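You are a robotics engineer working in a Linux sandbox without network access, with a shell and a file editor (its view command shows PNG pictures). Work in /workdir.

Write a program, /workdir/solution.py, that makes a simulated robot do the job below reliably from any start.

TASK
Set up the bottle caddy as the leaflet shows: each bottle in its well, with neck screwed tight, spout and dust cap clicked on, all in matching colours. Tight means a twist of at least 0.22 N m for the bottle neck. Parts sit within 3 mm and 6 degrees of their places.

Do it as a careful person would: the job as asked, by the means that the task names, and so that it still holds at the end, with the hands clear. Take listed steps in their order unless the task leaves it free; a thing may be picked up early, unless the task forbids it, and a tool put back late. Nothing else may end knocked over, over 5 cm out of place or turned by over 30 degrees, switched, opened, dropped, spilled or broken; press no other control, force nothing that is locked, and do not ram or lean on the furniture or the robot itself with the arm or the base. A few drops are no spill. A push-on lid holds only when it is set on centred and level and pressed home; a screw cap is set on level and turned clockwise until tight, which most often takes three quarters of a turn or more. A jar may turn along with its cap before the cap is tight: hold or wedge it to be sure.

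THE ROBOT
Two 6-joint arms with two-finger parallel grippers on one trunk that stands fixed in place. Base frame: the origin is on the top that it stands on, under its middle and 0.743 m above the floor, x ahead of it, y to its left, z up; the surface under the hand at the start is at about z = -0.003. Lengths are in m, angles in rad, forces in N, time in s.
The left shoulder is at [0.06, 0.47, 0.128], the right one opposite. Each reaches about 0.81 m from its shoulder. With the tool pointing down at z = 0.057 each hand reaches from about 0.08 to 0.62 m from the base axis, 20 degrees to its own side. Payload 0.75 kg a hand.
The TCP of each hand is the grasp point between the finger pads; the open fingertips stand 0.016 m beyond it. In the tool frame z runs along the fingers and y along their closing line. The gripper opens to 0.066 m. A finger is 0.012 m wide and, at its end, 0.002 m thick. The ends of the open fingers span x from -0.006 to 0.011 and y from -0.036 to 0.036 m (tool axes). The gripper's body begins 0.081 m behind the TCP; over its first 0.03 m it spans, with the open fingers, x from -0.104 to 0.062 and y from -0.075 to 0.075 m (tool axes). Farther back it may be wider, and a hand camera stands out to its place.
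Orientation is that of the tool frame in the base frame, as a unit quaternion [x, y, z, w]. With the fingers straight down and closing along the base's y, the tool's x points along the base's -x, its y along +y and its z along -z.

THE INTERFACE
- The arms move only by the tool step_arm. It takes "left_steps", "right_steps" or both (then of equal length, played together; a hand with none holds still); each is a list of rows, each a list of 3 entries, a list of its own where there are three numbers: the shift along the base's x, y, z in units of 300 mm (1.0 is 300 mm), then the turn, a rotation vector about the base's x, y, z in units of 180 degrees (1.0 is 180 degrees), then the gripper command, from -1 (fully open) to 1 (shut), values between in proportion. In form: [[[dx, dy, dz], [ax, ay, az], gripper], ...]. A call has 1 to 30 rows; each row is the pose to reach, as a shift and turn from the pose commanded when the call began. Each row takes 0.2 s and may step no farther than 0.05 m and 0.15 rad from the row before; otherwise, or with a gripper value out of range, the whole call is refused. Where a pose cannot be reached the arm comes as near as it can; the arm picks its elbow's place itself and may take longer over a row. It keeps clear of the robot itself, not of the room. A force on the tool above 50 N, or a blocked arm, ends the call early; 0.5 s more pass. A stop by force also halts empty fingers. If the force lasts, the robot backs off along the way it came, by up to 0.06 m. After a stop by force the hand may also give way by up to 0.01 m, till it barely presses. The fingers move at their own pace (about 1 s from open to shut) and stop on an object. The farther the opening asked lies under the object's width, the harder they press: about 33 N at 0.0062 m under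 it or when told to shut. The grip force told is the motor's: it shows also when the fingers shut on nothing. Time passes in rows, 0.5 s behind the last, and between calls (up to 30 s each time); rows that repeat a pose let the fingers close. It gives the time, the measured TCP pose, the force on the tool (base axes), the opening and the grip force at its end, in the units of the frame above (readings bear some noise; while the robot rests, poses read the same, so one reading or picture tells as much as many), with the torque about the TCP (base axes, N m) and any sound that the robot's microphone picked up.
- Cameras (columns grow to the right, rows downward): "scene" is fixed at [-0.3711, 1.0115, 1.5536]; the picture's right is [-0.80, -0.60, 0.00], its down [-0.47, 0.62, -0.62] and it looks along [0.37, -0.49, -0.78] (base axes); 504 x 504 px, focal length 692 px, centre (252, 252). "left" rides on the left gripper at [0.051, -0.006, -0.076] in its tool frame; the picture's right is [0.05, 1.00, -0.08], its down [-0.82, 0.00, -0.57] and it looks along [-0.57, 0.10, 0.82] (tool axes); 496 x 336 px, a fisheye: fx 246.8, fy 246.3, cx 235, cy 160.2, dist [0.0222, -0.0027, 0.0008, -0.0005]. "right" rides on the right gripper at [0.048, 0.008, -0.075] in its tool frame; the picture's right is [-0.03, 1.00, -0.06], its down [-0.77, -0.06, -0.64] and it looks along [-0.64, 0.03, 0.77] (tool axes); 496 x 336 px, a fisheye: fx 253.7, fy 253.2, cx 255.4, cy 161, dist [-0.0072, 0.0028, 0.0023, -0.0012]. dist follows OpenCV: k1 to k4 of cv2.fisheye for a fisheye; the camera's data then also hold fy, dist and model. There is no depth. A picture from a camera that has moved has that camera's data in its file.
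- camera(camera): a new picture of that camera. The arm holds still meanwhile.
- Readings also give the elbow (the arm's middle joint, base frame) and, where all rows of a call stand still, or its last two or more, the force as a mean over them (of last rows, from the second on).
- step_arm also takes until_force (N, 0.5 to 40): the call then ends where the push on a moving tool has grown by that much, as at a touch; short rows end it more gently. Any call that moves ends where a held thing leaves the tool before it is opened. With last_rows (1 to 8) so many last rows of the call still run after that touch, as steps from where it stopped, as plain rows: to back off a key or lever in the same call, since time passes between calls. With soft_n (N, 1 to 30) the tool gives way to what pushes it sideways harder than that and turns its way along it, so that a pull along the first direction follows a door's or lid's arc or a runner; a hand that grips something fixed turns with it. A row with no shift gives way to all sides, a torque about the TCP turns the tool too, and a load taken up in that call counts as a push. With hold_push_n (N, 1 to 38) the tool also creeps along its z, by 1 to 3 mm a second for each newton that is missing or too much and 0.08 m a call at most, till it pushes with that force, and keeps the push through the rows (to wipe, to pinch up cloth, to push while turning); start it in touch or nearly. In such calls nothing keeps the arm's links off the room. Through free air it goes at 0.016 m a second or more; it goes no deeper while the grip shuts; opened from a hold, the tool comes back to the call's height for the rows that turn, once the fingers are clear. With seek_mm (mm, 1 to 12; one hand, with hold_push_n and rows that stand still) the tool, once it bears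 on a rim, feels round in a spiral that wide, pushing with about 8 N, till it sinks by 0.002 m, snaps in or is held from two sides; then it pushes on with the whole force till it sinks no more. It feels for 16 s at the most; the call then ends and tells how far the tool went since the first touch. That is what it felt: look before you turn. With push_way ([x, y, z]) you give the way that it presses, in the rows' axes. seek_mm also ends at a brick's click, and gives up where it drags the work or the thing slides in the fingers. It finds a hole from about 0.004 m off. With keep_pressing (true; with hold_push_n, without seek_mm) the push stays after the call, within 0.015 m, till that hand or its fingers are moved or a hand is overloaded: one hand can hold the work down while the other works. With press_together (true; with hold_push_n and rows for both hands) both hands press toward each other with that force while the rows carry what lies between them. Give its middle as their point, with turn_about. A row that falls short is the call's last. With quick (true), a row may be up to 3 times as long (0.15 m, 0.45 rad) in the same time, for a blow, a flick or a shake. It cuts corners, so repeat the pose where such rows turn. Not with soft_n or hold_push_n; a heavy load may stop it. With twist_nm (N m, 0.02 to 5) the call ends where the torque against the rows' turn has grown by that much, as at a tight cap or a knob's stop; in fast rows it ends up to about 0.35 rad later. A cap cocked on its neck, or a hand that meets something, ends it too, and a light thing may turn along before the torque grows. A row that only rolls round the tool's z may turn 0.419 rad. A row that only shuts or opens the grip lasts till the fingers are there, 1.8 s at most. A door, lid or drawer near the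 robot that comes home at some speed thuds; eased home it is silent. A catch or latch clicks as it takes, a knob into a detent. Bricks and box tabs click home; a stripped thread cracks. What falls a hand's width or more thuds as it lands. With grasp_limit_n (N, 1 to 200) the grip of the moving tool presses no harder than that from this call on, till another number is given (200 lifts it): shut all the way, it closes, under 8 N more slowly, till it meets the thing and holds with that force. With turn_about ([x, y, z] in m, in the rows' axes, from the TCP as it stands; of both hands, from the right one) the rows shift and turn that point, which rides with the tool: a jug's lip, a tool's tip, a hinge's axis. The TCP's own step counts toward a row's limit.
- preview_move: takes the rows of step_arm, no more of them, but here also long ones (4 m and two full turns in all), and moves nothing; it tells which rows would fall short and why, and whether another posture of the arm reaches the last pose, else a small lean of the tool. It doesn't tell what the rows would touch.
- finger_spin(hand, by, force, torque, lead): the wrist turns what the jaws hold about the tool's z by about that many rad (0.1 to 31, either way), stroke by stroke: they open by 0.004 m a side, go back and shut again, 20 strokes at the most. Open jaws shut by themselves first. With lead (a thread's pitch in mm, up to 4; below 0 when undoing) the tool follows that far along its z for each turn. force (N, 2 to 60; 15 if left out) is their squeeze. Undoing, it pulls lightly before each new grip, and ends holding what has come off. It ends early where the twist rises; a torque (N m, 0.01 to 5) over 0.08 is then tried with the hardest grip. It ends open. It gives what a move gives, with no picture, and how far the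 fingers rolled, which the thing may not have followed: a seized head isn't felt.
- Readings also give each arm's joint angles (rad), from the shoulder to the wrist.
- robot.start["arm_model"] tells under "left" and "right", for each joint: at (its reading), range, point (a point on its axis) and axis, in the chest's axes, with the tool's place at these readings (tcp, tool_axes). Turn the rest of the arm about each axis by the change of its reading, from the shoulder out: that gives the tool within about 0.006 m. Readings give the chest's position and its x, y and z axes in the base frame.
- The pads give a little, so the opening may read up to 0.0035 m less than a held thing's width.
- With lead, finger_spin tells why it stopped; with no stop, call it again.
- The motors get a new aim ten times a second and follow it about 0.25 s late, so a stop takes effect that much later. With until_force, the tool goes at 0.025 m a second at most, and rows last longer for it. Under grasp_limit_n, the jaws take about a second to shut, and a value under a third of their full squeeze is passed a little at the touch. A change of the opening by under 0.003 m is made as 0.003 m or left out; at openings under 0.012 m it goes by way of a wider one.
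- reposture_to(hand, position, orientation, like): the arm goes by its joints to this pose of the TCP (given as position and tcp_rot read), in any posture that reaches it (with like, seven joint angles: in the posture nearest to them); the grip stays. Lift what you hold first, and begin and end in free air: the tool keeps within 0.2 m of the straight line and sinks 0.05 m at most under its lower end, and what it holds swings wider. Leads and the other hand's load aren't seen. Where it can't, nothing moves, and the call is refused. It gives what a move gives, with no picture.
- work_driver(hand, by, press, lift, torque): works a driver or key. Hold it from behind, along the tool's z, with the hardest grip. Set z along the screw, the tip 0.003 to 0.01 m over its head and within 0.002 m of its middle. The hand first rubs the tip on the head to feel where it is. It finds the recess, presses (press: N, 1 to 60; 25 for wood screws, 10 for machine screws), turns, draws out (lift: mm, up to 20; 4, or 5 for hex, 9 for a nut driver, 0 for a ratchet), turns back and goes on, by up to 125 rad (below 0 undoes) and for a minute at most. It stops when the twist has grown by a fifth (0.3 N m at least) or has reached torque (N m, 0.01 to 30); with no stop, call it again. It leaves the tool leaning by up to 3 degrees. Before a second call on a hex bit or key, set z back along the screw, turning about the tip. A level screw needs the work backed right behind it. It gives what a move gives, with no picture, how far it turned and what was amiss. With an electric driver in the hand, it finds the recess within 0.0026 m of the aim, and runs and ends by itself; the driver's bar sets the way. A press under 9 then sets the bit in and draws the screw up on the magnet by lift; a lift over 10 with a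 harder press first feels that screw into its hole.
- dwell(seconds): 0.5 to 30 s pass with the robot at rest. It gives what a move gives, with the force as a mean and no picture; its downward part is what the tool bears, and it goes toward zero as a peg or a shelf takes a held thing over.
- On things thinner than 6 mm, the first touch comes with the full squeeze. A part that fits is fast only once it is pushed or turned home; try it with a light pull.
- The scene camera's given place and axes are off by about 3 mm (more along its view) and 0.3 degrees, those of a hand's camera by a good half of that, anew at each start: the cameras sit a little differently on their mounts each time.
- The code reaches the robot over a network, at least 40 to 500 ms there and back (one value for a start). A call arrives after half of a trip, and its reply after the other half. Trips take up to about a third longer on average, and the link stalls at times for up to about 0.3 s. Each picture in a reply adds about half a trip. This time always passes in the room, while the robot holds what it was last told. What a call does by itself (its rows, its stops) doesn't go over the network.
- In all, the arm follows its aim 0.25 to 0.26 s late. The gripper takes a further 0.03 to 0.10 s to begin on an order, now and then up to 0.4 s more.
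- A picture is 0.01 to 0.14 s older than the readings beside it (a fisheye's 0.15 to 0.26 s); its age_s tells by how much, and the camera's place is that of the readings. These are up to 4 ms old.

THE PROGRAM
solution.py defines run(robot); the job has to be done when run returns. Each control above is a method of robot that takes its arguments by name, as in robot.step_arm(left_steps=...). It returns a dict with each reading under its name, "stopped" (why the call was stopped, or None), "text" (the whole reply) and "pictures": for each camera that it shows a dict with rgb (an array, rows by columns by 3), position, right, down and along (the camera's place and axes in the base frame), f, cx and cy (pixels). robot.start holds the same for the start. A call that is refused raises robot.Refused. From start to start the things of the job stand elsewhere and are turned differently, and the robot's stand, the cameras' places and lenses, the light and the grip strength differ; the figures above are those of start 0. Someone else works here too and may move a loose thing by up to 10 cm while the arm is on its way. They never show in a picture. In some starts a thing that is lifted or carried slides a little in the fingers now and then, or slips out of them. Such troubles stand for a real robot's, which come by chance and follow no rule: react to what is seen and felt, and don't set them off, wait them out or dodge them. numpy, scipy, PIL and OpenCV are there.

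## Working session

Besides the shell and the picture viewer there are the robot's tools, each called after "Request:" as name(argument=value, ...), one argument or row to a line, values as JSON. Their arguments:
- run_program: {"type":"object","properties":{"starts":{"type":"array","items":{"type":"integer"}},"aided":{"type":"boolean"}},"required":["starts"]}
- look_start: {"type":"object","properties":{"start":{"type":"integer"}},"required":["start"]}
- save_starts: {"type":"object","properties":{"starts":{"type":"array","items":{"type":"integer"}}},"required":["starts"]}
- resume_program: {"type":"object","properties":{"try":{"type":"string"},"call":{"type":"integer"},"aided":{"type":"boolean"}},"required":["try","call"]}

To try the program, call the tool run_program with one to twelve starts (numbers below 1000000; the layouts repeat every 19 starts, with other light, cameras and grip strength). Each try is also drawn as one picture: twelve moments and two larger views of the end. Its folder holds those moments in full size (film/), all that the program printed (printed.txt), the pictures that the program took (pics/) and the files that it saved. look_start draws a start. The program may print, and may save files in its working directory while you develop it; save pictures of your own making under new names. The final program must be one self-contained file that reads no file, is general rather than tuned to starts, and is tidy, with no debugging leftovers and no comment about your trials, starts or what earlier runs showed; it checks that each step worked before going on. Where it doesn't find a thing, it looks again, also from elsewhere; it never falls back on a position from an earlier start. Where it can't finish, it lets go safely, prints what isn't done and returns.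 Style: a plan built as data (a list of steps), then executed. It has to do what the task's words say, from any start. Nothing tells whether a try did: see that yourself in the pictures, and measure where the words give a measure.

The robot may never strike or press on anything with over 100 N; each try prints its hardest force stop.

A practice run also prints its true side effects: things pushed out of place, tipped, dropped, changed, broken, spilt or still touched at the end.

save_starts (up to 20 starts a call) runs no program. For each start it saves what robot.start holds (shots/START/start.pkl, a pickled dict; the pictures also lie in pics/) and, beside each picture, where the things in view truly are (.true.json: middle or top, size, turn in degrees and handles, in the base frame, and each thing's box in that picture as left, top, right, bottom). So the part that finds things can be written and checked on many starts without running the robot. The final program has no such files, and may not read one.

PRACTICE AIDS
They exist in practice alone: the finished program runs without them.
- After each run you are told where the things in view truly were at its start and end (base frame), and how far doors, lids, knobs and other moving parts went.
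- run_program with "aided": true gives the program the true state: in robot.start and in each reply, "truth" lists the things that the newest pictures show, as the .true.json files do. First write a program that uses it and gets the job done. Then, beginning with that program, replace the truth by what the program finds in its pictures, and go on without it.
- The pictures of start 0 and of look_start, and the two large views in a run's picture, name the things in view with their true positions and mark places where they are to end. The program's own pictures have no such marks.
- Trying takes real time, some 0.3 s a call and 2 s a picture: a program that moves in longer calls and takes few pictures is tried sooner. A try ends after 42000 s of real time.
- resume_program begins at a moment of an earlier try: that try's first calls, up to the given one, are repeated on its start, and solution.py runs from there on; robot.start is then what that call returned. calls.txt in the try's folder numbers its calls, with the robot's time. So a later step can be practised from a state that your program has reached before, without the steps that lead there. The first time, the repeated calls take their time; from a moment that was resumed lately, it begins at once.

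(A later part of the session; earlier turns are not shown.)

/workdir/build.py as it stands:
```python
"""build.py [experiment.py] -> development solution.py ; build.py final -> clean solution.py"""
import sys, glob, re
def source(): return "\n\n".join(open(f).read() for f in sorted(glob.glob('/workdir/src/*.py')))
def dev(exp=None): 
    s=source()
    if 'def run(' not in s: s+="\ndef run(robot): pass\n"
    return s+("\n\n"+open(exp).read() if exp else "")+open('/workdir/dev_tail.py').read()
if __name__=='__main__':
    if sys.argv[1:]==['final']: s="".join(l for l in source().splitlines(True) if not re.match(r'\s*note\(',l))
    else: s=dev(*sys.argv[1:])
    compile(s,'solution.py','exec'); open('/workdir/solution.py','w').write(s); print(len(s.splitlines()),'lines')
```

```bash
cd /workdir && cat src/57_room.py src/60_hands.py
```

```text
# ---------------------------------------------------------------- the room

CELL = 3 * MM
GRID = np.dstack(np.meshgrid(np.arange(-0.2, 0.85, CELL), np.arange(-0.75, 0.75, CELL), -5 * MM)).astype(np.float32)


def fixture(kind, pieces, place=np.eye(4), colour="beech"):
    return Thing(kind, colour, place, shape=Shape(pieces, step=15))


POLE = fixture("pole", lathe((-10, 57), (50, 57), (100, 32), (110, 20), (900, 20)))
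ARM_BASE = block(160, 110, 0, 6, x=-48) + block(60, 55, 0, 80, x=-110) + lathe((0, 106), (24, 106), (24, 86), (100, 86), (175, 72))
ARM_GUARD = [[section(-10, 78, 26, 19), section(73, 87, 26, 19)]]  # the robot keeps its hands out of this round a base


def top_view(views):
    """The table's top, as the median of the pictures at each point of GRID."""
    points, layers = GRID.reshape(-1, 3), []
    for view in views:
        pixels = view.project(points).astype(np.float32).reshape(GRID.shape[:2] + (2,))
        seen = (cv2.remap(view.clear_mask(), pixels, None, cv2.INTER_NEAREST) > 0) & (length(GRID - view.eye) < 0.6)
        layers.append(np.where(seen[..., None], view.colours(pixels), np.inf).astype(np.float32))
    layers = np.sort(layers, axis=0)
    middle = np.take_along_axis(layers, np.isfinite(layers).sum(0)[None] // 2, 0)[0]
    return np.where(np.isfinite(middle), middle, 0)


def find_oblong(picture, allowed, sizes, angles):
    """Pose and half sides of the rectangle whose four sides show best in the allowed part of the top view."""
    smooth = np.log(cv2.GaussianBlur(picture, (0, 0), 0.8) + 20)
    down, across = np.gradient(smooth, axis=(0, 1))
    best = (-1,)
    for angle in angles:
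        axes = turn(Z, angle)[:2, :2].T
        contrast = [np.tanh(length(across * way[0] + down * way[1]) / 0.14) * allowed for way in axes]
        for half in sizes:
            score, span = allowed * 1.0, int(length(half) / CELL) + 2
            for k, side in itertools.product((0, 1), (-1, 1)):
                ends = (side * half[k] * axes[k] + np.outer([-0.9, 0.9], half[1 - k] * axes[1 - k])) / CELL + span
                line = cv2.line(np.zeros((2 * span + 1,) * 2, np.float32), *ends.round().astype(int).tolist(), 1)
                score *= cv2.filter2D(contrast[k].astype(np.float32), -1, line / line.sum()).clip(0.02) ** (k + 1)
            if score.max() > best[0]:
                best = score.max(), shift(GRID.reshape(-1, 3)[score.argmax()]) @ turn(Z, angle), half
    return best[1:]


def paper_edge(place, views, sideways):
    """At which of these places along its foot the upright white sheet ends."""
    spots = carry(place, (np.outer(sideways, Y)[:, None] + np.outer(np.arange(10, 110, 5), Z * MM)).reshape(-1, 3))
    seen = np.array([view.sees(spots) & (length(view.eye - spots) < 0.5) for view in views])
    white = np.array([likeness(view.colours(view.project(spots)), "white") for view in views])
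    share = np.divide(*[np.reshape(tally, (len(views), len(sideways), -1)).sum((0, 2)) for tally in (white * seen, seen + 1e-9)])
    return sideways[2 + np.argmax(share[:-4] - np.maximum.accumulate(share[::-1])[::-1][4:])]


def find_leaflet(points, views):
    """The leaflet is the leaning plane that holds most of the points seen."""
    points = points[(points[:, 2] > 0.01) & (length(points - [0.55, 0, 0.12]) < 0.45)]
    trios = np.random.default_rng(0).choice(points, (300, 3))
    normals = unit(np.cross(trios[:, 1] - trios[:, 0], trios[:, 2] - trios[:, 0]))
    on = (np.abs(normals @ points.T - dot(normals, trios[:, 0])[:, None]) < 2 * MM) & (np.abs(normals[:, :1]) > 0.5)
    points = points[on[on.sum(1).argmax()]]
    normal = np.linalg.eigh(np.cov(points.T))[1][:, 0]
    across = unit(np.cross(Z, normal * np.sign(normal[0])))
    place = frame(np.cross(normal * np.sign(normal[0]), across), across, points.mean(0))
    low, high = np.percentile(carry(inverse(place), points), [0.5, 99.5], axis=0)
    foot = -(place[2, 3] + 5 * MM) / place[2, 2]
    right, left = [paper_edge(place @ shift(Z * foot), views, y + way * np.arange(-5, 45) * MM) for y, way in ((low[1], -1), (high[1], 1))]
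    sheet = block(1, (left - right) / 2 / MM + 2, 0, (high[2] - foot) / MM + 18)
    note("leaflet", (low[1] - right) / MM, (left - high[1]) / MM, (left - right) / MM)
    return fixture("leaflet", sheet, place @ shift([MM, (left + right) / 2, foot]), "white")


def balance_white(arm, leaflet, views):
    spots = np.random.default_rng(0).uniform(-0.9, 0.9, (300, 3)) * [0, leaflet.shape.radius, leaflet.height / 2]
    spots = leaflet.world(spots + Z * leaflet.height / 2)
    paper = np.vstack([v.colours(v.project(spots))[v.sees(spots)] for v in views if v.arm is arm and leaflet.local(v.eye)[0] < -0.1])
    arm.balance = arm.balance / np.median(paper / (paper.mean(1, keepdims=True) + 1e-6), axis=0).astype(np.float32)


class Room:
    """The furniture and the parts, as the pictures show them."""

    def __init__(self, arms, views):
        self.leaflet = find_leaflet(calibrate(arms, views), views)
        for arm in arms:
            balance_white(arm, self.leaflet, views)
        picture = top_view(views)
        self.caddy = self.find_caddy(picture, views, 14)
        self.find_furniture(picture, arms)
        self.parts = {key: Thing(*key, shift(0.3 * X), self.caddy.size) for key in PARTS}
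        self.lost, self.fitted, self.fastened = list(self.parts.values()), [], []  # fitted are the parts on their seats
        self.racks, self.blanks = [], []
        self.find_lost(views)
        self.find_level()
        self.racks = [self.find_rack(kind, side, picture, views) for kind, side in (("peg rack", 1), ("socket rack", -1))]
        self.wells = self.read_labels(views)
        note(setattr(self, "picture", picture.clip(0, 255).astype("u1")), self.table.axis, self.wells)

    def find_caddy(self, picture, views, askew):
        middle = (np.abs(GRID[..., :2] - [0.29, 0]) < [0.16, 0.34]).all(-1)
        plate = breadth(SHAPES["caddy"].pieces[0, 0], np.array([X, Y]))
        place, half = find_oblong(picture, middle, np.outer(np.arange(0.9, 1.11, 0.025), plate), (np.arange(-askew, askew + 1, 2) - 90) * DEG)
        caddy, score = fit(Thing("caddy", "walnut", place, half[0] / plate[0]), views, [self.leaflet],
                           [9, 9, 6, 0.1, 0.1, 3, 3], (8, 5, 3, 2, 1))
        note("caddy", caddy.pose[:3, 3], gap(caddy.pose, turn(Z, -np.pi / 2))[1] / DEG, caddy.size, score)
        if score < FOUND:
            raise Setback("the caddy is not in the pictures")
        return caddy

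    def find_furniture(self, picture, arms):
        yaw = np.arctan2(self.caddy.pose[1, 1], self.caddy.pose[0, 1])
        place = find_oblong(picture, picture.any(2), [np.array([0.4, 0.6])], yaw + np.arange(-4, 4.1, 0.5) * DEG)[0]
        place[2, 3] = self.caddy.pose[2, 3]
        self.table = fixture("table", block(400, 600, -100, 0), place)
        stand = block(75, self.leaflet.shape.radius / MM, 0, 3, x=75)
        self.fixtures = [self.leaflet, fixture("stand", stand, frame(Z, self.leaflet.pose[:3, 1], self.leaflet.pose[:3, 3])),
                         fixture("wall", block(900, 100, 0, 900, y=-695), place), POLE,
                         fixture("counter", block(900, 100, 0, 225, y=705) + block(200, 100, 0, 380, x=-300, y=790), place),
                         fixture("shelf", block(100, 900, 0, 250, x=530), place)]
        self.fixtures += [fixture("base", ARM_BASE, shift(arm.shoulder * [1, 1, 0])) for arm in arms]
        self.guards = [fixture("guard", ARM_GUARD, shift(arm.shoulder * [1, 1, 0])) for arm in arms]

    def find_part(self, part, views, tilts, count):
        """The best match for the part on the table, and its score."""
        found, best, others = None, 0.0, self.others(part)
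        for tilt in tilts:
            base = resting(part, tilt, 0, self.on_table(0.3 * X))
            lying = 0 < tilt < 180
            yaws = np.arange(0, 360, 60) if lying else np.arange(0, 90, 30 if part.kind == "bottle" else 90)
            for move in sightings(base, views, others, count):
                if best > SURE:
                    break
                middle = move + base.world(Z * part.shape.pieces[part.shape.coloured][..., 2].mean())
                close, spread = nearest(views, middle, others, 7), [15, 15, 8, 3, 3, 40, 0] if lying else FLAT
                places = shift(self.on_table(middle)) @ turn(Z, yaws * DEG) @ shift(move - middle * [1, 1, 0] - Z * base.bottom) @ base.pose
                guess, _ = best_of(fit(part.at(place), close[:4], others, spread, (3 + part.reach / MM / 6, 5, 3)) for place in places)
                guess, score = fit(guess, close, others, spread, (5, 3, 1))
                score *= colour_share(guess, close, others) * self.credit(guess.centre, others)
                note("      ", part, guess.centre, len(close), score)
                found, best = best_of([(found, best), (guess, score)])
        if found and part.kind == "cap" and open_end(found, nearest(views, found.centre, others, 7), others) < 0:
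            found = flipped(found)
        return found, best

    def credit(self, point, others):
        """0 where no part can be, and under 1 where a close look has found nothing before."""
        on_top = self.table.shape.distance(self.table.local(self.on_table(point))[None])[0] < 0.015
        free = clearance(point[None], np.zeros(1), others) > 0
        return on_top * free * 0.75 ** sum(length(point - blank) < 0.02 for blank in self.blanks)

    def find_lost(self, views):
        """Looks for the lost parts: first for the plain cases, then at more places, then in any way of resting."""
        for least, count, rests in ((SURE, 3, 1), (0.45, 9, 1), (FOUND, 6, None)):
            for part in list(self.lost):
                found, score = self.find_part(part, views, RESTS[part.kind][:rests], count)
                note("found", part, score, found and found.centre, found and found.axis)
                if score > least:
                    part.pose = found.pose
                    self.lost.remove(part)

    def confirm(self, guess, views, others):
        """A part as the views show it near this guess, and the score of that."""
        close = nearest(views, guess.centre, others, 5)
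        found, score = fit(guess, close, others, [8, 8, 8, 6, 6, 15, 0], (10, 5, 2, 1))
        return found, score * colour_share(found, close, others)

    def relocate(self, part, views):
        """Finds the part where it was, on its seat or anywhere on the table, or else counts it as lost."""
        others = self.others(part)
        tries = [self.confirm(guess, views, others) for guess in (part, part.at(self.seat(part)))]
        if best_of(tries)[1] < SURE:
            tries.append(self.find_part(part, views, RESTS[part.kind], 3))
        found, score = best_of(tries)
        note("relocate", part, [round(float(s), 2) for _, s in tries], part.centre, found.centre, found.axis, [snap(found, v, others) for v in views[:3]])
        self.lost = [other for other in self.lost if other is not part]
        if score > FOUND:
            part.pose = found.pose
        else:
            self.lost.append(part)
            self.blanks.append(part.centre)

    def move_caddy(self, place):
        for thing in [*self.fitted, self.caddy]:
            thing.pose = place @ inverse(self.caddy.pose) @ thing.pose

    def follow_caddy(self, views):
        """Keeps track of the caddy, which creeps as it is worked on."""
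        found, score = fit(self.caddy, views, self.others(self.caddy), [3, 3, 0, 0, 0, 1.5, 0], (9, 5, 2, 1))
        note("    caddy", round(score, 2), ((found.centre - self.caddy.centre) / MM).round(1), gap(found.pose, turn(Z, -np.pi / 2))[1][2] / DEG)
        if score > FOUND:
            self.move_caddy(found.pose)

    def renew(self, views):
        """Finds the caddy and the loose parts anew."""
        guesses = [self.caddy]
        with suppress(Setback):
            guesses.append(self.caddy.at(self.find_caddy(top_view(views), views, 44).pose))
        self.move_caddy(best_of(fit(guess, views, self.others(self.caddy), FLAT) for guess in guesses)[0].pose)
        self.lost += [part for part in self.loose() if self.confirm(part, views, self.others(part))[1] < FOUND]
        self.find_lost(views)

    def missing(self, view):
        """The loose parts that this view should show plainly, and doesn't."""
        near = [part for part in self.loose() if part is not view.load and length(part.centre - view.eye) < 0.25 + 4 * part.reach]
        return [part for part in near if view.sees(part.spheres()[:, :3], self.others(part)).all()
                and colour_share(part, [view], self.others(part)) < 0.4 and self.confirm(part, [view], self.others(part))[1] < 0.12]

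    def find_level(self):
        """The table's top is where the caddy and the standing parts have their feet."""
        feet = np.array([t.pose[:3, 3] for t in [self.caddy, *self.parts.values()] if t.axis[2] > 0.9])
        plane = solve(lambda x: feet[:, :2] @ x[:2, None] + x[2] - feet[:, 2:], Z * feet[0], [0.01] * 3, [9 * MM, 2 * MM], MM)
        middle = self.table.centre[:2]
        self.table.pose = frame(np.append(-plane[:2], 1), self.table.pose[:3, 1], np.append(middle, middle @ plane[:2] + plane[2]))

    def find_rack(self, kind, side, picture, views):
        allowed = clearance(GRID[:, :, None] + Z * 9 * MM, np.zeros(1), self.others()) > 7 * MM
        allowed &= (GRID[..., 1] * side > 0) & (np.abs(self.table.local(GRID)[..., :2]) < [0.39, 0.59]).all(-1)
        plate = breadth(SHAPES[kind].pieces[0, 0], np.array([X, Y])) * self.caddy.size
        places = [find_oblong(picture, allowed, [plate], angles)[0] for angles in np.arange(0, 180, 3).reshape(6, -1) * DEG]
        for _ in range(3):
            racks = [Thing(kind, "beech", pose(p[:3, :3], self.on_table(p[:3, 3])), self.caddy.size) for p in places]
            rack, score = best_of(fit(rack, nearest(views, rack.centre, [], 7), self.others(), FLAT, (9, 5, 2)) for rack in racks)
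            note(kind, score, rack.centre)
            places = nudged(rack.pose, np.vstack([np.zeros(6), np.kron([[1], [-1]], np.diag([0.012, 0.01, 0, 0, 0, 0.1])[[0, 1, 5]])]))
        return rack

    def read_labels(self, views):
        """Where along the caddy each colour's well is, by the labels on their fronts."""
        front = np.array([[x, -34.6, z] for x in np.arange(-24, 25, 3) for z in (21, 25, 29, 33)])
        match = np.zeros((4, 4))
        for view, k in itertools.product(views, range(4)):
            spots = self.caddy.world((front + X * WELLS[k]) * MM)
            seen = view.sees(spots, self.others(self.caddy)) & (unit(spots - view.eye) @ self.caddy.pose[:3, 1] > 0.2)
            match[k] += [likeness(view.colours(view.project(spots)), colour) @ seen for colour in COLOURS]
        note(match.round())
        return {COLOURS[c]: WELLS[k] for k, c in zip(*linear_sum_assignment(-match))}

    def on_table(self, points):
        return self.table.world(self.table.local(points) * [1, 1, 0])

    def seat(self, part):
        """The pose in which the part is to end."""
        place = [self.wells.get(part.colour, RING), 0, WELL_FLOOR + SEATS[part.kind].height]
        return self.caddy.pose @ shift(np.multiply(place, MM * self.caddy.size))

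    def base(self, part):
        """What the part goes onto, as one thing, and all else that may hide it."""
        if part.kind not in BASES:
            return self.caddy.at(self.caddy.pose), self.others(self.caddy)
        below = [other for other in self.fitted if other.colour == part.colour and other is not part]
        place = self.seat(self.parts["bottle", part.colour])
        return Thing("bottle", part.colour, place, part.size, BASES[part.kind]), self.others(*below)

    def loose(self):
        return [part for part in self.parts.values() if part not in self.fitted + self.lost]

    def obstacles(self, part):
        return [self.table, *self.guards, *self.others(part)]

    def others(self, *left_out):
        """All that is known to stand on the table or round it, but for these things."""
        return [t for t in [self.caddy, *self.fixtures, *self.racks, *self.parts.values()] if t not in [*left_out, *self.lost]]
# ---------------------------------------------------------------- moving and looking

# Hand poses for the left arm, mirrored for the right one: x, y, z, yaw and pitch in degrees.
HOME = (0.36, 0.40, 0.28, 0, 0)
SURVEY = [(0.43, 0.27, 0.31, 70, 40), (0.38, 0.26, 0.31, 85, 20), (0.33, 0.38, 0.28, 110, -20), (0.12, 0.07, 0.29, 0, 10),
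          (0.15, 0.11, 0.30, 0, -20), (0.18, 0.08, 0.24, 10, -20), (0.48, 0.15, 0.25, 0, -20), (0.14, 0.19, 0.28, -150, 40),
          (0.23, 0.15, 0.32, -150, 40), (0.48, 0.08, 0.28, -170, 40), (0.48, 0.18, 0.27, -140, 40),
          (0.48, 0.32, 0.29, -180, 40), (0.45, 0.46, 0.31, -90, 30), (0.43, 0.10, 0.24, -70, -30), (0.39, 0.36, 0.26, -40, -10)]

# The space in which a loose part may stand, and what the arms keep out of till they have seen the room.
CLUTTER = fixture("clutter", block(900, 900, -100, 120))
UNSEEN = [CLUTTER, fixture("wall", block(900, 100, 0, 900, y=-650)), fixture("counter", block(900, 200, 0, 225, y=760)),
          fixture("leaflet", block(10, 330, 0, 340), shift([0.43, 0.03, 0]) @ turn(Y, 30 * DEG)), POLE]


def stance(arm, x, y, z, yaw, pitch):
    return shift([x, y * arm.sign, z]) @ turn(Z, yaw * arm.sign * DEG) @ turn(Y, np.pi + pitch * DEG)


class Hands:
    """Both arms, and the model of the room that they move in. One arm works while the other waits at HOME."""

    def __init__(self, robot):
        self.link = Link(robot)
        self.arms = [Arm(self.link, "left"), Arm(self.link, "right")]
        self.room, self.busy = None, self.arms[1]
        for arm in self.arms:
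            arm.start_anew()

    def space(self, arm, *more):
        """A function that tells how much room the arm and its load have at any joint angles."""
        things = [*self.room.obstacles(arm.load), *more] if self.room else UNSEEN
        loads = [arm.load.at(arm.hold).spheres()] if arm.load else []
        return lambda q: clearance(*arm.bulk(q, max(arm.width, arm.opening), *loads), things)

    def aloft(self, arm, q):
        """Joint angles near these at which the arm is above all loose parts."""
        lifts, swings = np.meshgrid(np.arange(0, 0.26, 0.02), np.arange(0, 0.8, 0.05))
        tries = arm.joints_for(arm.within_reach(shift(lifts[..., None] * Z) @ arm.tool(q))) - swings[..., None] * np.eye(6)[1]
        cost = lifts + 0.6 * swings + 9 * (0.02 - self.space(arm, CLUTTER)(tries)).clip(0) + 9 * (arm.leeway(tries) < 0)
        return tries.reshape(-1, 6)[cost.argmin()]

    def travel(self, arm, tool):
        """Takes the arm up, and over the loose parts to above a pose."""
        goal = arm.joints_for(arm.within_reach(tool))
        if self.busy is not arm:
            self.travel(self.busy, stance(self.busy, *HOME))
            self.busy = arm
        start = self.aloft(arm, arm.meant)
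        arm.glide([*arm.route(arm.meant, start, self.space(arm)),
                   *arm.route(start, self.aloft(arm, goal), self.space(arm, CLUTTER))])

    def reach(self, arm, tool):
        arm.glide(arm.route(arm.meant, arm.joints_for(arm.within_reach(tool)), self.space(arm)))

    def look(self, arm):
        view = View(arm, self.link("camera", camera=arm.side)["pictures"][arm.side])
        if arm.load:
            arm.load.pose = view.tool @ arm.hold
        return view

    def survey(self):
        """Looks over the whole table, and makes or renews the model of it."""
        views = []
        for arm, place in itertools.product(self.arms, SURVEY + [HOME]):
            arm.opening = arm.opening if arm.load else FULL_OPENING
            self.travel(arm, stance(arm, *place))
            views.append(self.look(arm))
        note(setattr(self, "overview", views))
        if self.room:
            self.room.renew(views)
        else:
            self.room = Room(self.arms, views)

    def look_round(self, point, others):
        """Views of a point from up to three sides."""
        sides = turn(Z, np.arange(0, 360, 20) * DEG)[:, None] @ turn(Y, np.array([160, 180, 200, 225]) * DEG)
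        tools, options, views = shift(point) @ sides.reshape(-1, 4, 4) @ shift([0.035, 0, -0.18]), [], []
        for arm in (arm for arm in self.arms if not arm.load):
            arm.opening, q = FULL_OPENING, arm.joints_for(tools)
            for tool in tools[(arm.leeway(q) > 0.03) & (self.space(arm, CLUTTER)(q) > 0.02)]:
                eye = carry(tool, arm.mount[:3, 3])
                hidden = any(thing.entry(eye, unit(point - eye)[None]).min() < length(point - eye) - 0.02 for thing in others)
                options.append((arm, tool, eye, hidden))

        def worth(arm, _, eye, hidden):
            return min([0.14] + [length(eye - view.eye) for view in views]) - 0.03 * (arm is not self.busy) - hidden

        for _ in range(min(3, len(options))):
            arm, tool, *_ = max(options, key=lambda option: worth(*option))
            self.travel(arm, tool)
            views.append(self.look(arm))
        return views

    def locate(self, part):
        """Looks for the part round where it was last known to be. Returns the views."""
        over_caddy = self.room.caddy.entry(part.centre, -Z[None]).min() < np.inf
        point = np.append(part.centre[:2], min(part.centre[2], self.room.seat(part)[2, 3] if over_caddy else 0.03))
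        views = self.look_round(point, self.room.others(part))
        self.room.relocate(part, views)
        return views

    def come_over(self, arm, tool):
        """Takes the arm to above a pose, and makes sure from there that nothing has been moved."""
        self.travel(arm, tool)
        for part in self.room.missing(self.look(arm)):
            before = part.centre
            self.locate(part)
            if part in self.room.lost or length(part.centre - before) > 8 * MM:
                raise (Setback if part in self.room.lost else Surprise)(f"the {part} has been moved")
            self.travel(arm, tool)
```

```bash
cd /workdir && cat src/65_grips.py dev_tail.py sub.py nt.sh
```

```text
# ---------------------------------------------------------------- choosing grips

# How the fingers meet a part: the height on its axis, where that point lies along the tool's x and z, the part's width
# there and the opening (all mm); the squeeze in N; and how unsuited some leans of the tool are at the part's seat.
# A lean is the angle between tool and part in degrees, above 0 where the camera is on the side of the part's top.
Grip = namedtuple("Grip", "height x z width opening squeeze leans")
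ANY_LEAN, STEEP = {-90: 14, -45: 4, 0: 0, 45: 0.5, 60: 2, 90: 11}, {-45: 30, -15: 2, 0: 0, 15: 2, 30: 7, 60: 30}
CARRYING = {"bottle": Grip(70, 3, 6, 47.7, 64, 200, {-90: 9, -45: 2.5, 0: 0, 45: 2.5, 90: 9}),
            "neck": Grip(9, 2, 10, 47.3, 66, 15, {-90: 20, -45: 3, -5: 0, 5: 1, 20: 30, 50: 30, 65: 12, 90: 20}),
            "spout": Grip(17.5, 3, 8, 23.6, 37, 15, ANY_LEAN),
            "cap": Grip(20, 3, 11.5, 15.3, 29, 2.2, ANY_LEAN),
            "jigger": Grip(84, 3, 6, 41, 56, 15, {-90: 20, -45: 4, -10: 0, 5: 1, 30: 6, 90: 20})}
FASTENING = {"neck": Grip(11, 1, 10, 47.3, 66, 27, {-30: 30, 0: 0, 30: 30}),
             "spout": Grip(30, 3, 13, 9.8, 22, 10, STEEP),  # round the tube, with the fingertips over the collar
             "cap": Grip(39, 3, 16, 0, 13, 10, STEEP)}  # shut, just over its top
LEANS = np.arange(-135, 136, 7.5)
Choice = namedtuple("Choice", "cost arm place tool opening")  # tool is given in the frame of the part at its place
RELAY_COST, TOO_AWKWARD = 5.0, 40.0


def holds_on(arm):
    return arm.load and arm.width > 0.55 * CARRYING[arm.load.kind].width * MM


def levelled(part):
    """A round part's pose, turned about its axis so that its y axis is level."""
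    if part.kind == "bottle" or abs(part.axis[2]) > 0.98:
        return part.pose
    return frame(part.axis, np.cross(Z, part.axis), part.pose[:3, 3])


def awkwardness(arm, tools, opening, things, rise):
    """How near the arm comes to its limits and to things at each tool pose, behind it and above it."""
    cost = np.full(tools.shape[:-2], np.inf)
    able = (tools[..., 2, 2] < 0.05) & (np.abs(tools[..., 2, 1]) < 0.3)
    able[able] = arm.leeway(arm.joints_for(tools[able])) > 0
    tools = tools[able]
    ways = np.stack([tools, tools @ shift(-Z * rise / 2), tools @ shift(-Z * rise),
                     shift(Z * rise / 2) @ tools, shift(Z * rise) @ tools], 1)
    q = arm.joints_for(arm.within_reach(ways))
    short = length((arm.within_reach(ways) - ways)[..., :3, 3]) @ [1 / MM, 0.1 / MM, 0.03 / MM, 0.1 / MM, 0.03 / MM]
    gaps = clearances(*arm.bulk(q, opening), things).min(1)
    gaps += [5 * MM * (thing.kind in ("table", "stand", "peg rack", "socket rack")) for thing in things]
    cost[able] = (np.exp((0.08 - arm.leeway(q).min(1)).clip(None, 1) / 0.06) + np.exp((5 * MM - gaps) / (3.5 * MM)).sum(-1)
                  + short ** 2 + 6 * np.ptp(q, axis=1).max(-1) ** 2 + (tools[:, 2, 1] / 0.08) ** 2 + 0.1 * q[:, 0, 3] ** 2
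                  + 6 * (0.75 - q[:, 0, 2]).clip(0))
    for shunned in arm.shunned:
        cost[able] += 7 * np.exp(-np.square((tools - shunned) * [2, 2, 2, 10]).sum((1, 2)))
    return cost


class Approach:
    """The ways for a hand to meet a part."""

    def __init__(self, room, arms, part, grip):
        self.room, self.arms, self.part, self.grip = room, arms, part, grip
        self.things, self.opening = room.obstacles(part), grip.opening * MM
        self.spins = turn(Z, np.arange(0, 360, 90 if part.kind == "bottle" else 15) * DEG)
        self.holds = shift(np.array([grip.x, 0, grip.z]) * MM) @ turn(Y, np.pi - LEANS * DEG) @ shift(-Z * grip.height * MM * part.size)

    def costs(self, arm, places, holds, rise=0.06):
        """The cost of each place of the part, hold (its pose in the tool frame) and turn about its axis."""
        tools = np.asarray(places)[:, None, None] @ self.spins @ inverse(holds)[:, None]
        return awkwardness(arm, tools, self.opening, self.things, rise)

    def fitting(self, arm, holds, rise=None):
        leans = np.arctan2(holds[:, 0, 2], -holds[:, 2, 2]) / DEG
        unsuited = np.interp(leans, *zip(*self.grip.leans.items()))
        return self.costs(arm, [self.room.seat(self.part)], holds, rise or (SEATS[self.part.kind].depth + 15) * MM) + unsuited[:, None]

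    def best(self, arm, places, holds, costs):
        place, hold, spin = np.unravel_index(costs.argmin(), costs.shape)
        return Choice(costs.min(), arm, places[place], self.spins[spin] @ inverse(holds[hold]), self.opening)

    def cheapest(self, choices):
        choice = min(choices, key=lambda choice: choice.cost)
        note("    choice", self.part, [round(float(c.cost), 1) for c in choices], choice.arm.side, round(np.arctan2(choice.tool[2, 0], -choice.tool[2, 2]) / DEG))
        if choice.cost > TOO_AWKWARD:
            raise Setback(f"there is no room to handle the {self.part}")
        return choice

    def pressing(self):
        seat = [self.room.seat(self.part)]
        return self.cheapest([self.best(arm, seat, self.holds, self.fitting(arm, self.holds, 0.035)) for arm in self.arms])

    def turning(self):
        """Where a hand is to begin its clockwise strokes, and through what angle they can go."""
        seat, found = [self.room.seat(self.part)], []
        for arm in self.arms:
            costs = self.fitting(arm, self.holds, 0.005)
            roll = arm.joints_for(seat[0] @ self.spins @ inverse(self.holds)[:, None])[..., 5]
            worst = np.maximum(costs, self.fitting(arm, self.holds, 0.05))
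            for steps in range(1, 16):
                worst = np.maximum(worst, np.where(np.roll(roll, steps, -1) > roll, np.roll(costs, steps, -1), np.inf))
                found.append((self.best(arm, seat, self.holds, worst + 50 / steps), steps * 15 * DEG))
        choice, arc = min(found, key=lambda pair: pair[0].cost)
        return self.cheapest([choice]), arc


class Transfer(Approach):
    """The ways to get a part to its seat: in one grip, or setting it down on the table and taking it anew."""

    def __init__(self, room, arms, part):
        super().__init__(room, arms, part, CARRYING[part.kind])

    @cached_property
    def spots(self):
        """The most open spots on the table."""
        spots, grid = [], self.room.on_table(np.mgrid[0.05:0.55:0.02, -0.5:0.5:0.02, 0:1].reshape(3, -1).T)
        free = clearance(grid[:, None] + np.outer([0.01, 0.1], Z), np.zeros(2), self.things[1:], 0.09) - self.part.reach / 2
        for _ in range(14):
            spots.append(grid[(free - 0.06 * np.abs(grid[:, 1])).argmax()])
            free[length(grid - spots[-1]) < 0.08] = -1
        return spots

    def places(self, tilt):
        yaws = range(0, 360, 30) if tilt else range(0, 90, 30 if self.part.kind == "bottle" else 90)
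        return [resting(self.part, tilt, yaw * DEG, spot).pose for spot in self.spots for yaw in yaws]

    @cached_property
    def relays(self):
        """Places where the part can rest, with the cost of going on from each."""
        places = self.places(90 if self.part.axis[2] < -0.7 else RESTS[self.part.kind][0])
        handling = np.array([self.costs(arm, places, self.holds).min(-1) for arm in self.arms])
        onward = (handling + [self.fitting(arm, self.holds).min(-1) for arm in self.arms]).min((0, 2))
        again = (handling + (handling + onward[:, None]).min(1, keepdims=True)).min((0, 2)) + RELAY_COST
        return places, np.minimum(onward, again) + RELAY_COST

    def relaying(self, arm, holds):
        return self.costs(arm, self.relays[0], holds) + self.relays[1][:, None, None]

    def takings(self, way):
        """Each arm's best way to take the part, if it is then to go on in this way."""
        here = [levelled(self.part)]
        return [self.best(arm, here, self.holds, self.costs(arm, here, self.holds) + way(arm, self.holds).min((0, 2))[:, None])
                for arm in self.arms]

    def taking(self):
        choices = self.takings(self.fitting)
        if min(choice.cost for choice in choices) > 1.6 * RELAY_COST:
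            choices += self.takings(self.relaying)
        return self.cheapest(choices)

    def setting_down(self, arm, *choices):
        """Where the arm is to set the part down: where it rests well or, failing that, as it hangs in the hand."""
        hold, places = arm.hold[None], self.places(np.arccos(-arm.hold[2, 2].clip(-1, 1)) / DEG)
        choices += (self.best(arm, self.relays[0], hold, self.relaying(arm, hold)),
                    self.best(arm, self.relays[0], hold, self.costs(arm, self.relays[0], hold) + 0.6 * TOO_AWKWARD),
                    self.best(arm, places, hold, self.costs(arm, places, hold) / 10 + 0.9 * TOO_AWKWARD))
        return self.cheapest(choices)

    def leaving(self, arm):
        """Where the arm is to put the part as it now holds it."""
        choice = self.best(arm, [self.room.seat(self.part)], arm.hold[None], self.fitting(arm, arm.hold[None]))
        return choice if choice.cost < 1.6 * RELAY_COST else self.setting_down(arm, choice)


# ---- development only
import pickle, time, traceback
np.set_printoptions(precision=4, suppress=True, linewidth=200)
LOG, NOTES = [], []
def note(*a):
    NOTES.append(f"[{len(LOG)}] " + " ".join(f"{x:.4g}" if isinstance(x, float) else str(x) for x in a))
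    if ECHO: print(NOTES[-1])
ECHO = DRY = False
SNAPS = []
def snap(t, v, others, n=256):
    r = min(t.reach * 1.3 * v.focal[0] / length(t.centre - v.eye), 168); s = n / 2 / r; c = v.project(t.centre)
    if r == 168: c = np.array([np.clip(c[0], 168, 328), 168]) if t.kind != "caddy" else np.array([250, 168])
    im = cv2.warpAffine((255 * (v.rgb / 255) ** .8).astype("u1"), np.array([[s, 0, n / 2 - s * c[0]], [0, s, n / 2 - s * c[1]]]), (n, n), flags=cv2.INTER_CUBIC)
    e = outline(t, v, others)
    for p, k in zip(e.pixels, e.coloured): cv2.circle(im, tuple((((p - c) * s + n / 2) * 8).round().astype(int).tolist()), 5, (0, 0, 255) if k else (255, 0, 255), -1, cv2.LINE_AA, 3)
    cv2.putText(im, f"{len(SNAPS)} [{len(LOG)}] {t.kind}", (2, 12), 0, .42, (0, 255, 255)); SNAPS.append(cv2.imencode(".jpg", im, [1, 92])[1]); return f"#{len(SNAPS) - 1}"
def checkpoint(h):
    if DRY: return
    robot, h.link.robot = h.link.robot, None
    class P(pickle.Pickler):
        def persistent_id(s, o):
            if isinstance(o, type) and globals().get(o.__name__) is o and o.__module__ == Link.__module__: return o.__name__
            if isinstance(o, np.ndarray) and o.dtype == np.uint8 and o.ndim == 3: return cv2.imencode(".jpg", o, [1, 95])[1].tobytes()
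            if isinstance(o, Shape): return next((("shape", k) for k, v in SHAPES.items() if v is o), None)
    with open(f"state_{len(LOG)}.pkl", "wb") as f: P(f).dump(h)
    h.link.robot = robot; h.overview = None; return f"checkpoint {len(LOG)}"
def restore(data, robot=None):
    import io
    class U(pickle.Unpickler):
        def persistent_load(s, p): return globals()[p] if isinstance(p, str) else SHAPES[p[1]] if isinstance(p, tuple) else cv2.imdecode(np.frombuffer(p, "u1"), 1)
    h = U(io.BytesIO(data)).load()
    if not hasattr(h.room, "guards"):
        h.room.guards = [fixture("guard", ARM_GUARD, shift(a.shoulder * [1, 1, 0])) for a in h.arms]; h.room.fastened = []; h.room.blanks = []
    if robot: h.link.robot = robot; h.link.reading = robot.start if "left_position" in robot.start else h.link.reading
    return h
def truly(h, part):
    if "truth" not in h.link.reading: return ""
    c = (part.at(h.busy.pose @ h.busy.hold) if h.busy.load is part else part).centre; h.look(h.busy)
    return [(t["name"].split()[-1], (np.array(t["centre"]) * 1e3).round().astype(int).tolist(), t["tilt"]) for t in h.link.reading["truth"] if length(np.array(t["centre"])[:2] - c[:2]) < 0.03], (c / MM).round(1)
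def extra(o):
    return [l for l in o["text"].split("\n") if not l.startswith(("left_", "right_", "chest", "clock", "taken")) and "allow a turn" not in l]
class Recorder:
    def __init__(s, robot):
        s.robot, s.start, s.Refused = robot, robot.start, robot.Refused
    def __getattr__(s, name):
        def call(**kw):
            try: o = getattr(s.robot, name)(**kw)
            except s.Refused as e:
                LOG.append((name, kw, str(e), time.time())); raise
            LOG.append((name, kw, {**o, "pictures": {c: {k: v for k, v in p.items() if k != "rgb"} for c, p in o["pictures"].items()}}, time.time()))
            e = [l for l in extra(o) if "so far" not in l]
            if e: note("   robot:", name, e)
            return o
        return call
_run = globals().get("experiment") or run
def run(robot):
    t = time.time(); c = time.process_time()
    try: _run(Recorder(robot))
    except Exception:
        note(traceback.format_exc()); print(traceback.format_exc()[-600:])
    finally:
        note("real", time.time() - t, "cpu", time.process_time() - c)
        pickle.dump((robot.start, LOG), open("log.pkl", "wb")); pickle.dump(SNAPS, open("snaps.pkl", "wb")); open("notes.txt", "w").write("\n".join(NOTES) + "\n")
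import glob
def sub(p,a,b):
    p=p if '.' in p else glob.glob(f'/workdir/src/{p}*')[0]
    s=open(p).read(); assert s.count(a)==1,(p,s.count(a),a[:60]); open(p,'w').write(s.replace(a,b))
def cut(p,a,z,b):
    "replace from a up to (not including) z"
    p=p if '.' in p else glob.glob(f'/workdir/src/{p}*')[0]
    s=open(p).read(); assert s.count(a)==1,(p,s.count(a),a[:60]); i=s.index(a); j=s.index(z,i+1) if z else len(s); open(p,'w').write(s[:i]+b+s[j:])
# nt.sh RUN from to [exclude]
awk -v a=$2 -v b=$3 '{n=substr($1,2)+0} n>=a && n<=b' runs/$1/notes.txt | grep -v "${4:-glide}" | sed 's/  */ /g; s/\[ /[/g; s/ \]/]/g' | cut -c1-260
```

```bash
cd /workdir && cat dv.py; for s in 0 4 9 6; do echo "== $s"; grep "SETBACK\|robot:\|slid?" runs/028_start$s/notes.txt | cut -c1-170 | grep -v "heard: snap\|twist" | head -60; done
```

```text
import sys, importlib
sys.path.insert(0,'/workdir')
import build, os
open(f'/tmp/S{os.getpid()}.py','w').write(build.dev(os.environ.get('EXP')))
sys.path.insert(0,'/tmp'); S=importlib.import_module(f'S{os.getpid()}'); S.ECHO=True
sys.modules['S']=S
for _v in list(vars(S).values()):
    if isinstance(_v,type) and _v.__module__==S.__name__: _v.__module__='S'
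from lib0 import load, save, truth0, rd, grid, plot, pickle, json
globals().update({k:v for k,v in vars(S).items() if not k.startswith('__')})
def readlog(run):
    start,L=pickle.load(open(f'/workdir/runs/{run}/log.pkl','rb')); return start,L
class Done(BaseException): pass
class Replay:
    class Refused(Exception): pass
    def __init__(s,run,upto=10**9): s.run=run; s.start,s.L=readlog(run); s.i=0; s.upto=upto; s.files=picfiles(run,s.L)
    def __getattr__(s,name):
        if name.startswith('__'): raise AttributeError(name)
        def call(**kw):
            if s.i>=min(len(s.L),s.upto): raise Done()
            n,k,o,t=s.L[s.i]; s.i+=1; S.LOG.append(s.L[s.i-1])
            if n!=name or set(k)!=set(kw) or k.get('camera')!=kw.get('camera'): print('DIVERGED',s.i,n,name); raise Done()
            if isinstance(o,str): raise s.Refused(o)
            return {**o,'pictures':{c:{**p,'rgb':rd(s.files[s.i])} for c,p in o['pictures'].items()}}
        return call

import glob,types
def picfiles(run,L):
    F=sorted([f for f in glob.glob(f'/workdir/runs/{run}/pics/*.png') if not f.split('/')[-1].startswith('000_')],key=lambda f:int(f.split('/')[-1].split('_')[0]))
    return dict(zip([i+1 for i,l in enumerate(L) if l[0]=='camera'],F))
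def allviews(run,ncal=20):
    start,L=readlog(run); F=picfiles(run,L); link=Link(types.SimpleNamespace(start=start)); arms=[Arm(link,'left'),Arm(link,'right')]; V=[]
    for i,(n,k,o,t) in enumerate(L):
        if isinstance(o,str): continue
        if 'left_position' in o: link.reading=o
        if n=='camera' and k['camera']!='scene' and i+1 in F:
            a=arms[k['camera']=='right']; v=View(a,{**o['pictures'][a.side],'rgb':rd(F[i+1])}); v.i=i+1; v.read=link.reading; v.truth=o.get('truth'); V.append(v)
    P=calibrate(arms,V[:ncal])
    for v in V: v.place()
    return link,arms,V,P
def ortho(v,T,xr,zr,ppm=5,g=10):
    "rectify onto plane x-z of T, mm"
    x,z=np.meshgrid(np.arange(xr[0],xr[1],1/ppm),np.arange(zr[1],zr[0],-1/ppm))
    im=cv2.remap(v.rgb,v.project(carry(T,np.stack([x,0*x,z],-1).reshape(-1,3)*MM)).reshape(x.shape+(2,)).astype('f4'),None,cv2.INTER_CUBIC); im=(255*(im/255)**.75).astype('u1')
    for a in range(-500,500,g):
        for b in range(-500,500,g): cv2.circle(im,(round((a-xr[0])*ppm),round((zr[1]-b)*ppm)),1,(255,0,255) if a==0 or b==0 else (0,0,255),-1)
        if a%(2*g)==0: cv2.putText(im,str(a),(round((a-xr[0])*ppm)-8,12),0,.38,(0,0,255)); cv2.putText(im,str(a),(0,round((zr[1]-a)*ppm)+4),0,.38,(0,0,255))
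    return im
class Fake:
    "kinematic stand-in"
    class Refused(Exception): pass
    def __init__(s,n): s.start=load(n); s.r=dict(s.start); l=Link(s); s.a={k:Arm(l,k) for k in('left','right')}; l.reading=s.r; s.rows=0
    def step_arm(s,**kw):
        for k,a in s.a.items():
            if k+'_steps' in kw:
                m,w,g=kw[k+'_steps'][-1]; s.rows+=len(kw[k+'_steps']); T=a.read_pose(); T=pose(turn(w,np.pi)[:3,:3]@T[:3,:3],T[:3,3]+np.array(m)*.3)
                s.r[k+'_position']=T[:3,3]; s.r[k+'_tcp_rot']=Rotation.from_matrix(T[:3,:3]).as_quat(); s.r[k+'_joint angles']=np.insert(a.joints_for(T)*[-a.sign,1,1,-a.sign,1,-a.sign],2,0)
        return {**s.r,'stopped':None}
    def camera(s,camera): return {'pictures':s.start['pictures']}
def cached(run,n=32):
    f=f'/tmp/c_{run}.pkl'
    if not os.path.exists(f):
        S.ECHO=False; pickle.dump(allviews(run,n),open(f,'wb')); S.ECHO=True
    return pickle.load(open(f,'rb'))
def truths(V):
    out=[]
    for v in V:
        for t in (v.truth or []):
            if not any(o['name']==t['name'] and length(np.subtract(o['centre'],t['centre']))<.01 for o in out): out.append(t)
    return out
def draw(v,things,others=(),s=1,im=None):
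    im=cv2.resize((255*(v.rgb/255)**.8).astype('u1'),None,fx=s,fy=s,interpolation=cv2.INTER_CUBIC) if im is None else im
    for t in things:
        e=outline(t,v,[o for o in others if o is not t])
        for p,c in zip(e.pixels,e.coloured): cv2.circle(im,tuple(((p+.5)*s).astype(int).tolist()),int(s>2),(0,0,255) if c else (255,0,255),-1)
    return im
def zoom(v,t,others=(),n=240,more=()):
    r=t.reach*1.25*v.focal[0]/length(t.centre-v.eye); s=n/2/r; im=draw(v,[t,*more],others,s); c=((v.project(t.centre)+.5)*s); return cv2.getRectSubPix(im,(n,n),tuple(c.round()+.5))
def topdraw(pic,things):
    im=pic.clip(0,255).astype('u1').copy()
    for t in things:
        for p in t.world(t.shape.rings[:,:3]): cv2.circle(im,tuple(((p-GRID[0,0])[:2]/CELL).round().astype(int).tolist()),0,(0,0,255))
    return im.transpose(1,0,2)[::-1,::-1]
def state(run,n=None):
    F=sorted(glob.glob(f'/workdir/runs/{run}/state_*.pkl'),key=lambda f:int(f.split('_')[-1][:-4]))
    return restore(open(F[0] if n is None else f'/workdir/runs/{run}/state_{n}.pkl','rb').read())
def viewsof(run,h,lo=0,hi=10**9):
    start,L=readlog(run); F=picfiles(run,L); V={}; h.link.reading=start
    for i,(n,k,o,t) in enumerate(L):
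        if isinstance(o,str): continue
        if 'left_position' in o: h.link.reading=o
        if n=='camera' and k['camera']!='scene' and i+1 in F and lo<=i+1<=hi:
            a=h.arms[k['camera']=='right']; v=View(a,{**o['pictures'][a.side],'rgb':rd(F[i+1])}); v.read=h.link.reading; v.truth=o.get('truth'); v.qr=a.read_joints(); V[i+1]=v
    return V
def snaps(run,ids,n=5):
    s=pickle.load(open(f'/workdir/runs/{run}/snaps.pkl','rb')); return [cv2.imdecode(s[i],1) for i in ids if i<len(s)]
def pics(run,ids,s=.6):
    start,L=readlog(run); F=picfiles(run,L); out=[]
    for i in ids:
        if i in F:
            im=cv2.resize((255*(rd(F[i])/255)**.8).astype('u1'),None,fx=s,fy=s,interpolation=cv2.INTER_AREA); cv2.putText(im,f"{i} {L[i-1][1]['camera'][0]}",(2,14),0,.5,(0,255,255)); out.append(im)
    return out
def crop(run,ids,r=80,s=1.3):
    st,L=readlog(run); F=picfiles(run,L); out=[]
    for i in ids:
        if i in F:
            im=cv2.resize(rd(F[i])[160-r:160+r,245-r:245+r],None,fx=s,fy=s,interpolation=cv2.INTER_CUBIC); cv2.putText(im,str(i),(2,14),0,.5,(0,255,255)); out.append(im)
    return out
== 0
[420]    robot: step_arm ['stopped in row 5 (left hand): the torque grew by the amount asked; the commanded pose is now the measured one']
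[510]    robot: step_arm ['stopped in row 5 (left hand): the torque grew by the amount asked; the commanded pose is now the measured one']
[599]    robot: step_arm ['stopped in row 5 (right hand): the torque grew by the amount asked; the commanded pose is now the measured one']
[686]    robot: step_arm ['stopped in row 5 (right hand): the torque grew by the amount asked; the commanded pose is now the measured one']
== 4
[436]    robot: step_arm ['stopped in row 15 (left hand): the torque grew by the amount asked; the commanded pose is now the measured one']
[521]    robot: step_arm ['stopped in row 16 (left hand): the torque grew by the amount asked; the commanded pose is now the measured one']
[618]    robot: step_arm ['stopped in row 15 (right hand): the torque grew by the amount asked; the commanded pose is now the measured one']
[693]    robot: step_arm ['stopped in row 16 (right hand): the torque grew by the amount asked; the commanded pose is now the measured one']
[961]     slid? 0.5193 0.5145 0.7903
[1168] SETBACK insert red cap the red cap is not where it should be
[1174] SETBACK insert yellow cap there is no room to handle the yellow cap
== 9
[204]     slid? 0.3472 0.3534 0.58
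[471]    robot: step_arm ['stopped in row 11 (left hand): the torque grew by the amount asked; the commanded pose is now the measured one']
[501]    robot: step_arm ['heard: thud', 'stopped in row 18 (right hand): the held thing left the tool; the commanded pose is now the measured one']
[502] SETBACK insert orange neck the right arm did not get there: stopped in row 18 (right hand): the held thing left the tool; the commanded pose is now the measured one
[591]    robot: step_arm ['stopped in row 11 (right hand): the torque grew by the amount asked; the commanded pose is now the measured one']
[674]    robot: step_arm ['stopped in row 11 (right hand): the torque grew by the amount asked; the commanded pose is now the measured one']
[712] SETBACK insert orange neck the orange neck is not where it should be
[875]    robot: step_arm ['stopped in row 10 (left hand): the torque grew by the amount asked; the commanded pose is now the measured one']
[1084] SETBACK click orange spout the orange spout did not click
[1266] SETBACK click orange spout the orange spout did not click
[1381] SETBACK click orange spout the orange spout did not click
[1426] SETBACK click orange spout the orange spout did not click
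[1470]    robot: step_arm ['stopped in row 1 (left hand): the force on the tool passed its limit at 50 N (the readings are from after the stop); the commanded pose is now
[1471] SETBACK click orange spout the left arm did not get there: stopped in row 1 (left hand): the force on the tool passed its limit at 50 N (the readings are from afte
[1585] SETBACK click orange spout the orange spout did not click
[1628] SETBACK click orange spout the orange spout did not click
[1673] SETBACK click orange spout the orange spout did not click
[1762]     slid? 0.2573 0.7257 0.58
[1766]     slid? 0.3456 0.6719 0.7257
[1768]     slid? 0.245 0.6349 0.6719
[1773]     slid? 0.3588 0.5215 0.6349
[1780]     slid? 0.1045 0.5967 0.5714
[1791]     slid? 0.246 0.7544 0.537
== 6
[354] SETBACK insert yellow bottle the walnut caddy is not where it should be
[438]    robot: step_arm ['stopped in row 15 (left hand): the torque grew by the amount asked; the commanded pose is now the measured one']
[529]    robot: step_arm ['stopped in row 14 (left hand): the torque grew by the amount asked; the commanded pose is now the measured one']
[620]    robot: step_arm ['stopped in row 15 (right hand): the torque grew by the amount asked; the commanded pose is now the measured one']
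[695]    robot: step_arm ['stopped in row 15 (right hand): the torque grew by the amount asked; the commanded pose is now the measured one']
[723]     slid? 0.422 0.4443 0.6266
[799]     slid? 0.3391 0.3447 0.6625
[958] SETBACK insert yellow spout the fingers did not get round the yellow spout
[1170]     slid? 0.3839 0.6528 0.58
[1198]     slid? 0.2387 0.5132 0.4475
[1201]     slid? 0.2746 0.6632 0.5132
[1206]     slid? 0.3013 0.3466 0.6632
[1211]     slid? 0.2894 0.3285 0.5969
[1219]     slid? 0.212 0.3575 0.5372
[1223]    robot: step_arm ['heard: thud', 'stopped in row 3 (left hand): the held thing left the tool; the commanded pose is now the measured one']
[1224] SETBACK insert orange cap the left arm did not get there: stopped in row 3 (left hand): the held thing left the tool; the commanded pose is now the measured one
[1272]     slid? 0.3138 0.547 0.7029
[1280]     slid? 0.2231 0.5054 0.5709
[1284]     slid? 0.2931 0.4822 0.5138
[1289]     slid? 0.3295 0.8714 0.4822
[1324] SETBACK insert red cap the red cap does not go in
[1420] SETBACK insert orange cap there is no room to handle the orange cap
[1539]     slid? 0.3126 0.4483 0.4693
[1608] SETBACK insert orange cap there is no room to handle the orange cap
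[1616] SETBACK insert orange cap there is no room to handle the orange cap
[1625] SETBACK insert orange cap there is no room to handle the orange cap
[1701] SETBACK insert orange cap there is no room to handle the orange cap
[1710] SETBACK insert orange cap there is no room to handle the orange cap
[1718] SETBACK insert orange cap there is no room to handle the orange cap
```

```bash
cd /workdir && sh nt.sh 028_start4 1160 1176; echo; sh nt.sh 028_start6 940 960; echo; sh nt.sh 028_start6 345 356; cat exp/sn.py
```

```text
[1160] robot: step_arm ['heard: snap']
[1160] push [-0.8 -0.4 -7.8] [3.2 -9. 13.7]
[1164] clicked ([('bottle', [299, 43, 74], 0), ('neck', [299, 43, 144], 0), ('spout', [299, 43, 185], 0), ('cap', [299, 43, 201], 0)], array([294.9, 41.7, 202.2]))
[1164] STEP insert red cap checkpoint 1164
[1164] choice red cap [3.3, inf] left 45
[1168] refit red cap 1 0 [-0.1 0.1 -0.1] [0. -0. -0.2] #268
[1168] SETBACK insert red cap the red cap is not where it should be
[1174] red cap [0.5527 0.3845 0.006] 3 0.8995
[1174] relocate red cap [0.0, 0.0, 0.9] [0.5392 0.3202 0.0075] [0.5527 0.3845 0.006] [-0.2826 0.959 -0.0213] ['#269', '#270', '#271']
[1174] STEP insert yellow cap checkpoint 1174
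[1174] choice yellow cap [47.7, inf, 43.4, inf] left -82
[1174] SETBACK insert yellow cap there is no room to handle the yellow cap

[941] refit yellow spout 1 0.55 [-0.9 0. -1.2] [0.1 0. -0.5] #221
[941] open end False
[945] settle 2 [-1. 0.5 2.1]
[946] refit yellow spout 2 0.56 [0.1 0.3 1.8] [0.2 0.1 0.9] #222
[946] open end False
[950] settle 2 [2. 1.1 2.7]
[951] refit yellow spout 2 0.55 [-0.1 -0. -0.5] [0.1 0.1 0.5] #223
[955] settle 2 [0.5 -0.2 1.]
[956] lower 1.043 [2.1 1.2 3.5] [-1.7 0.3 1.2]
[957] lower -2.455 [4.1 1.6 2.9] [-0.9 -1.3 2.4]
[958] lower -5.309 [4.8 1.8 0.3] [0. -0.1 2.9]
[958] SETBACK insert yellow spout the fingers did not get round the yellow spout

[345] lower 6.236 [0.2 -0.1 3.5] [1.5 -1.7 2.9]
[346] lower 2.73 [-0.3 -1.3 1.7] [-0.7 1.7 11.1]
[347] lower 0.7298 [-0.3 -1.3 1.7] [-0.6 2. 8.8]
[348] lower -1.27 [-0.3 -1.3 1.7] [-0.1 -0.5 13.]
[349] hold yellow bottle 0.49 [-0.2 -0.1 -0.1] [-0. 1.5 -0.] #79
[350] in -3 [0.7 1.4 -0.5] 2.225 ([('bottle', [308, -95, 66], 0)], array([314.6, -97. , 62.6]))
[352] released 0.3896 -1.653
[354] refit walnut caddy 1 0 [0. 0. 0.] [0. 0. 0.] #80
[354] SETBACK insert yellow bottle the walnut caddy is not where it should be
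from dv import *
import re
run,lo,hi=sys.argv[1],int(sys.argv[2]),int(sys.argv[3]); pat=sys.argv[4] if len(sys.argv)>4 else ''
ids=[int(x) for l in open(f'runs/{run}/notes.txt') if l.startswith('[') and lo<=int(l[1:l.index(']')])<=hi and re.search(pat,l) for x in re.findall(r'#(\d+)',l)]
save('a',grid(snaps(run,ids[:15]),5))
```

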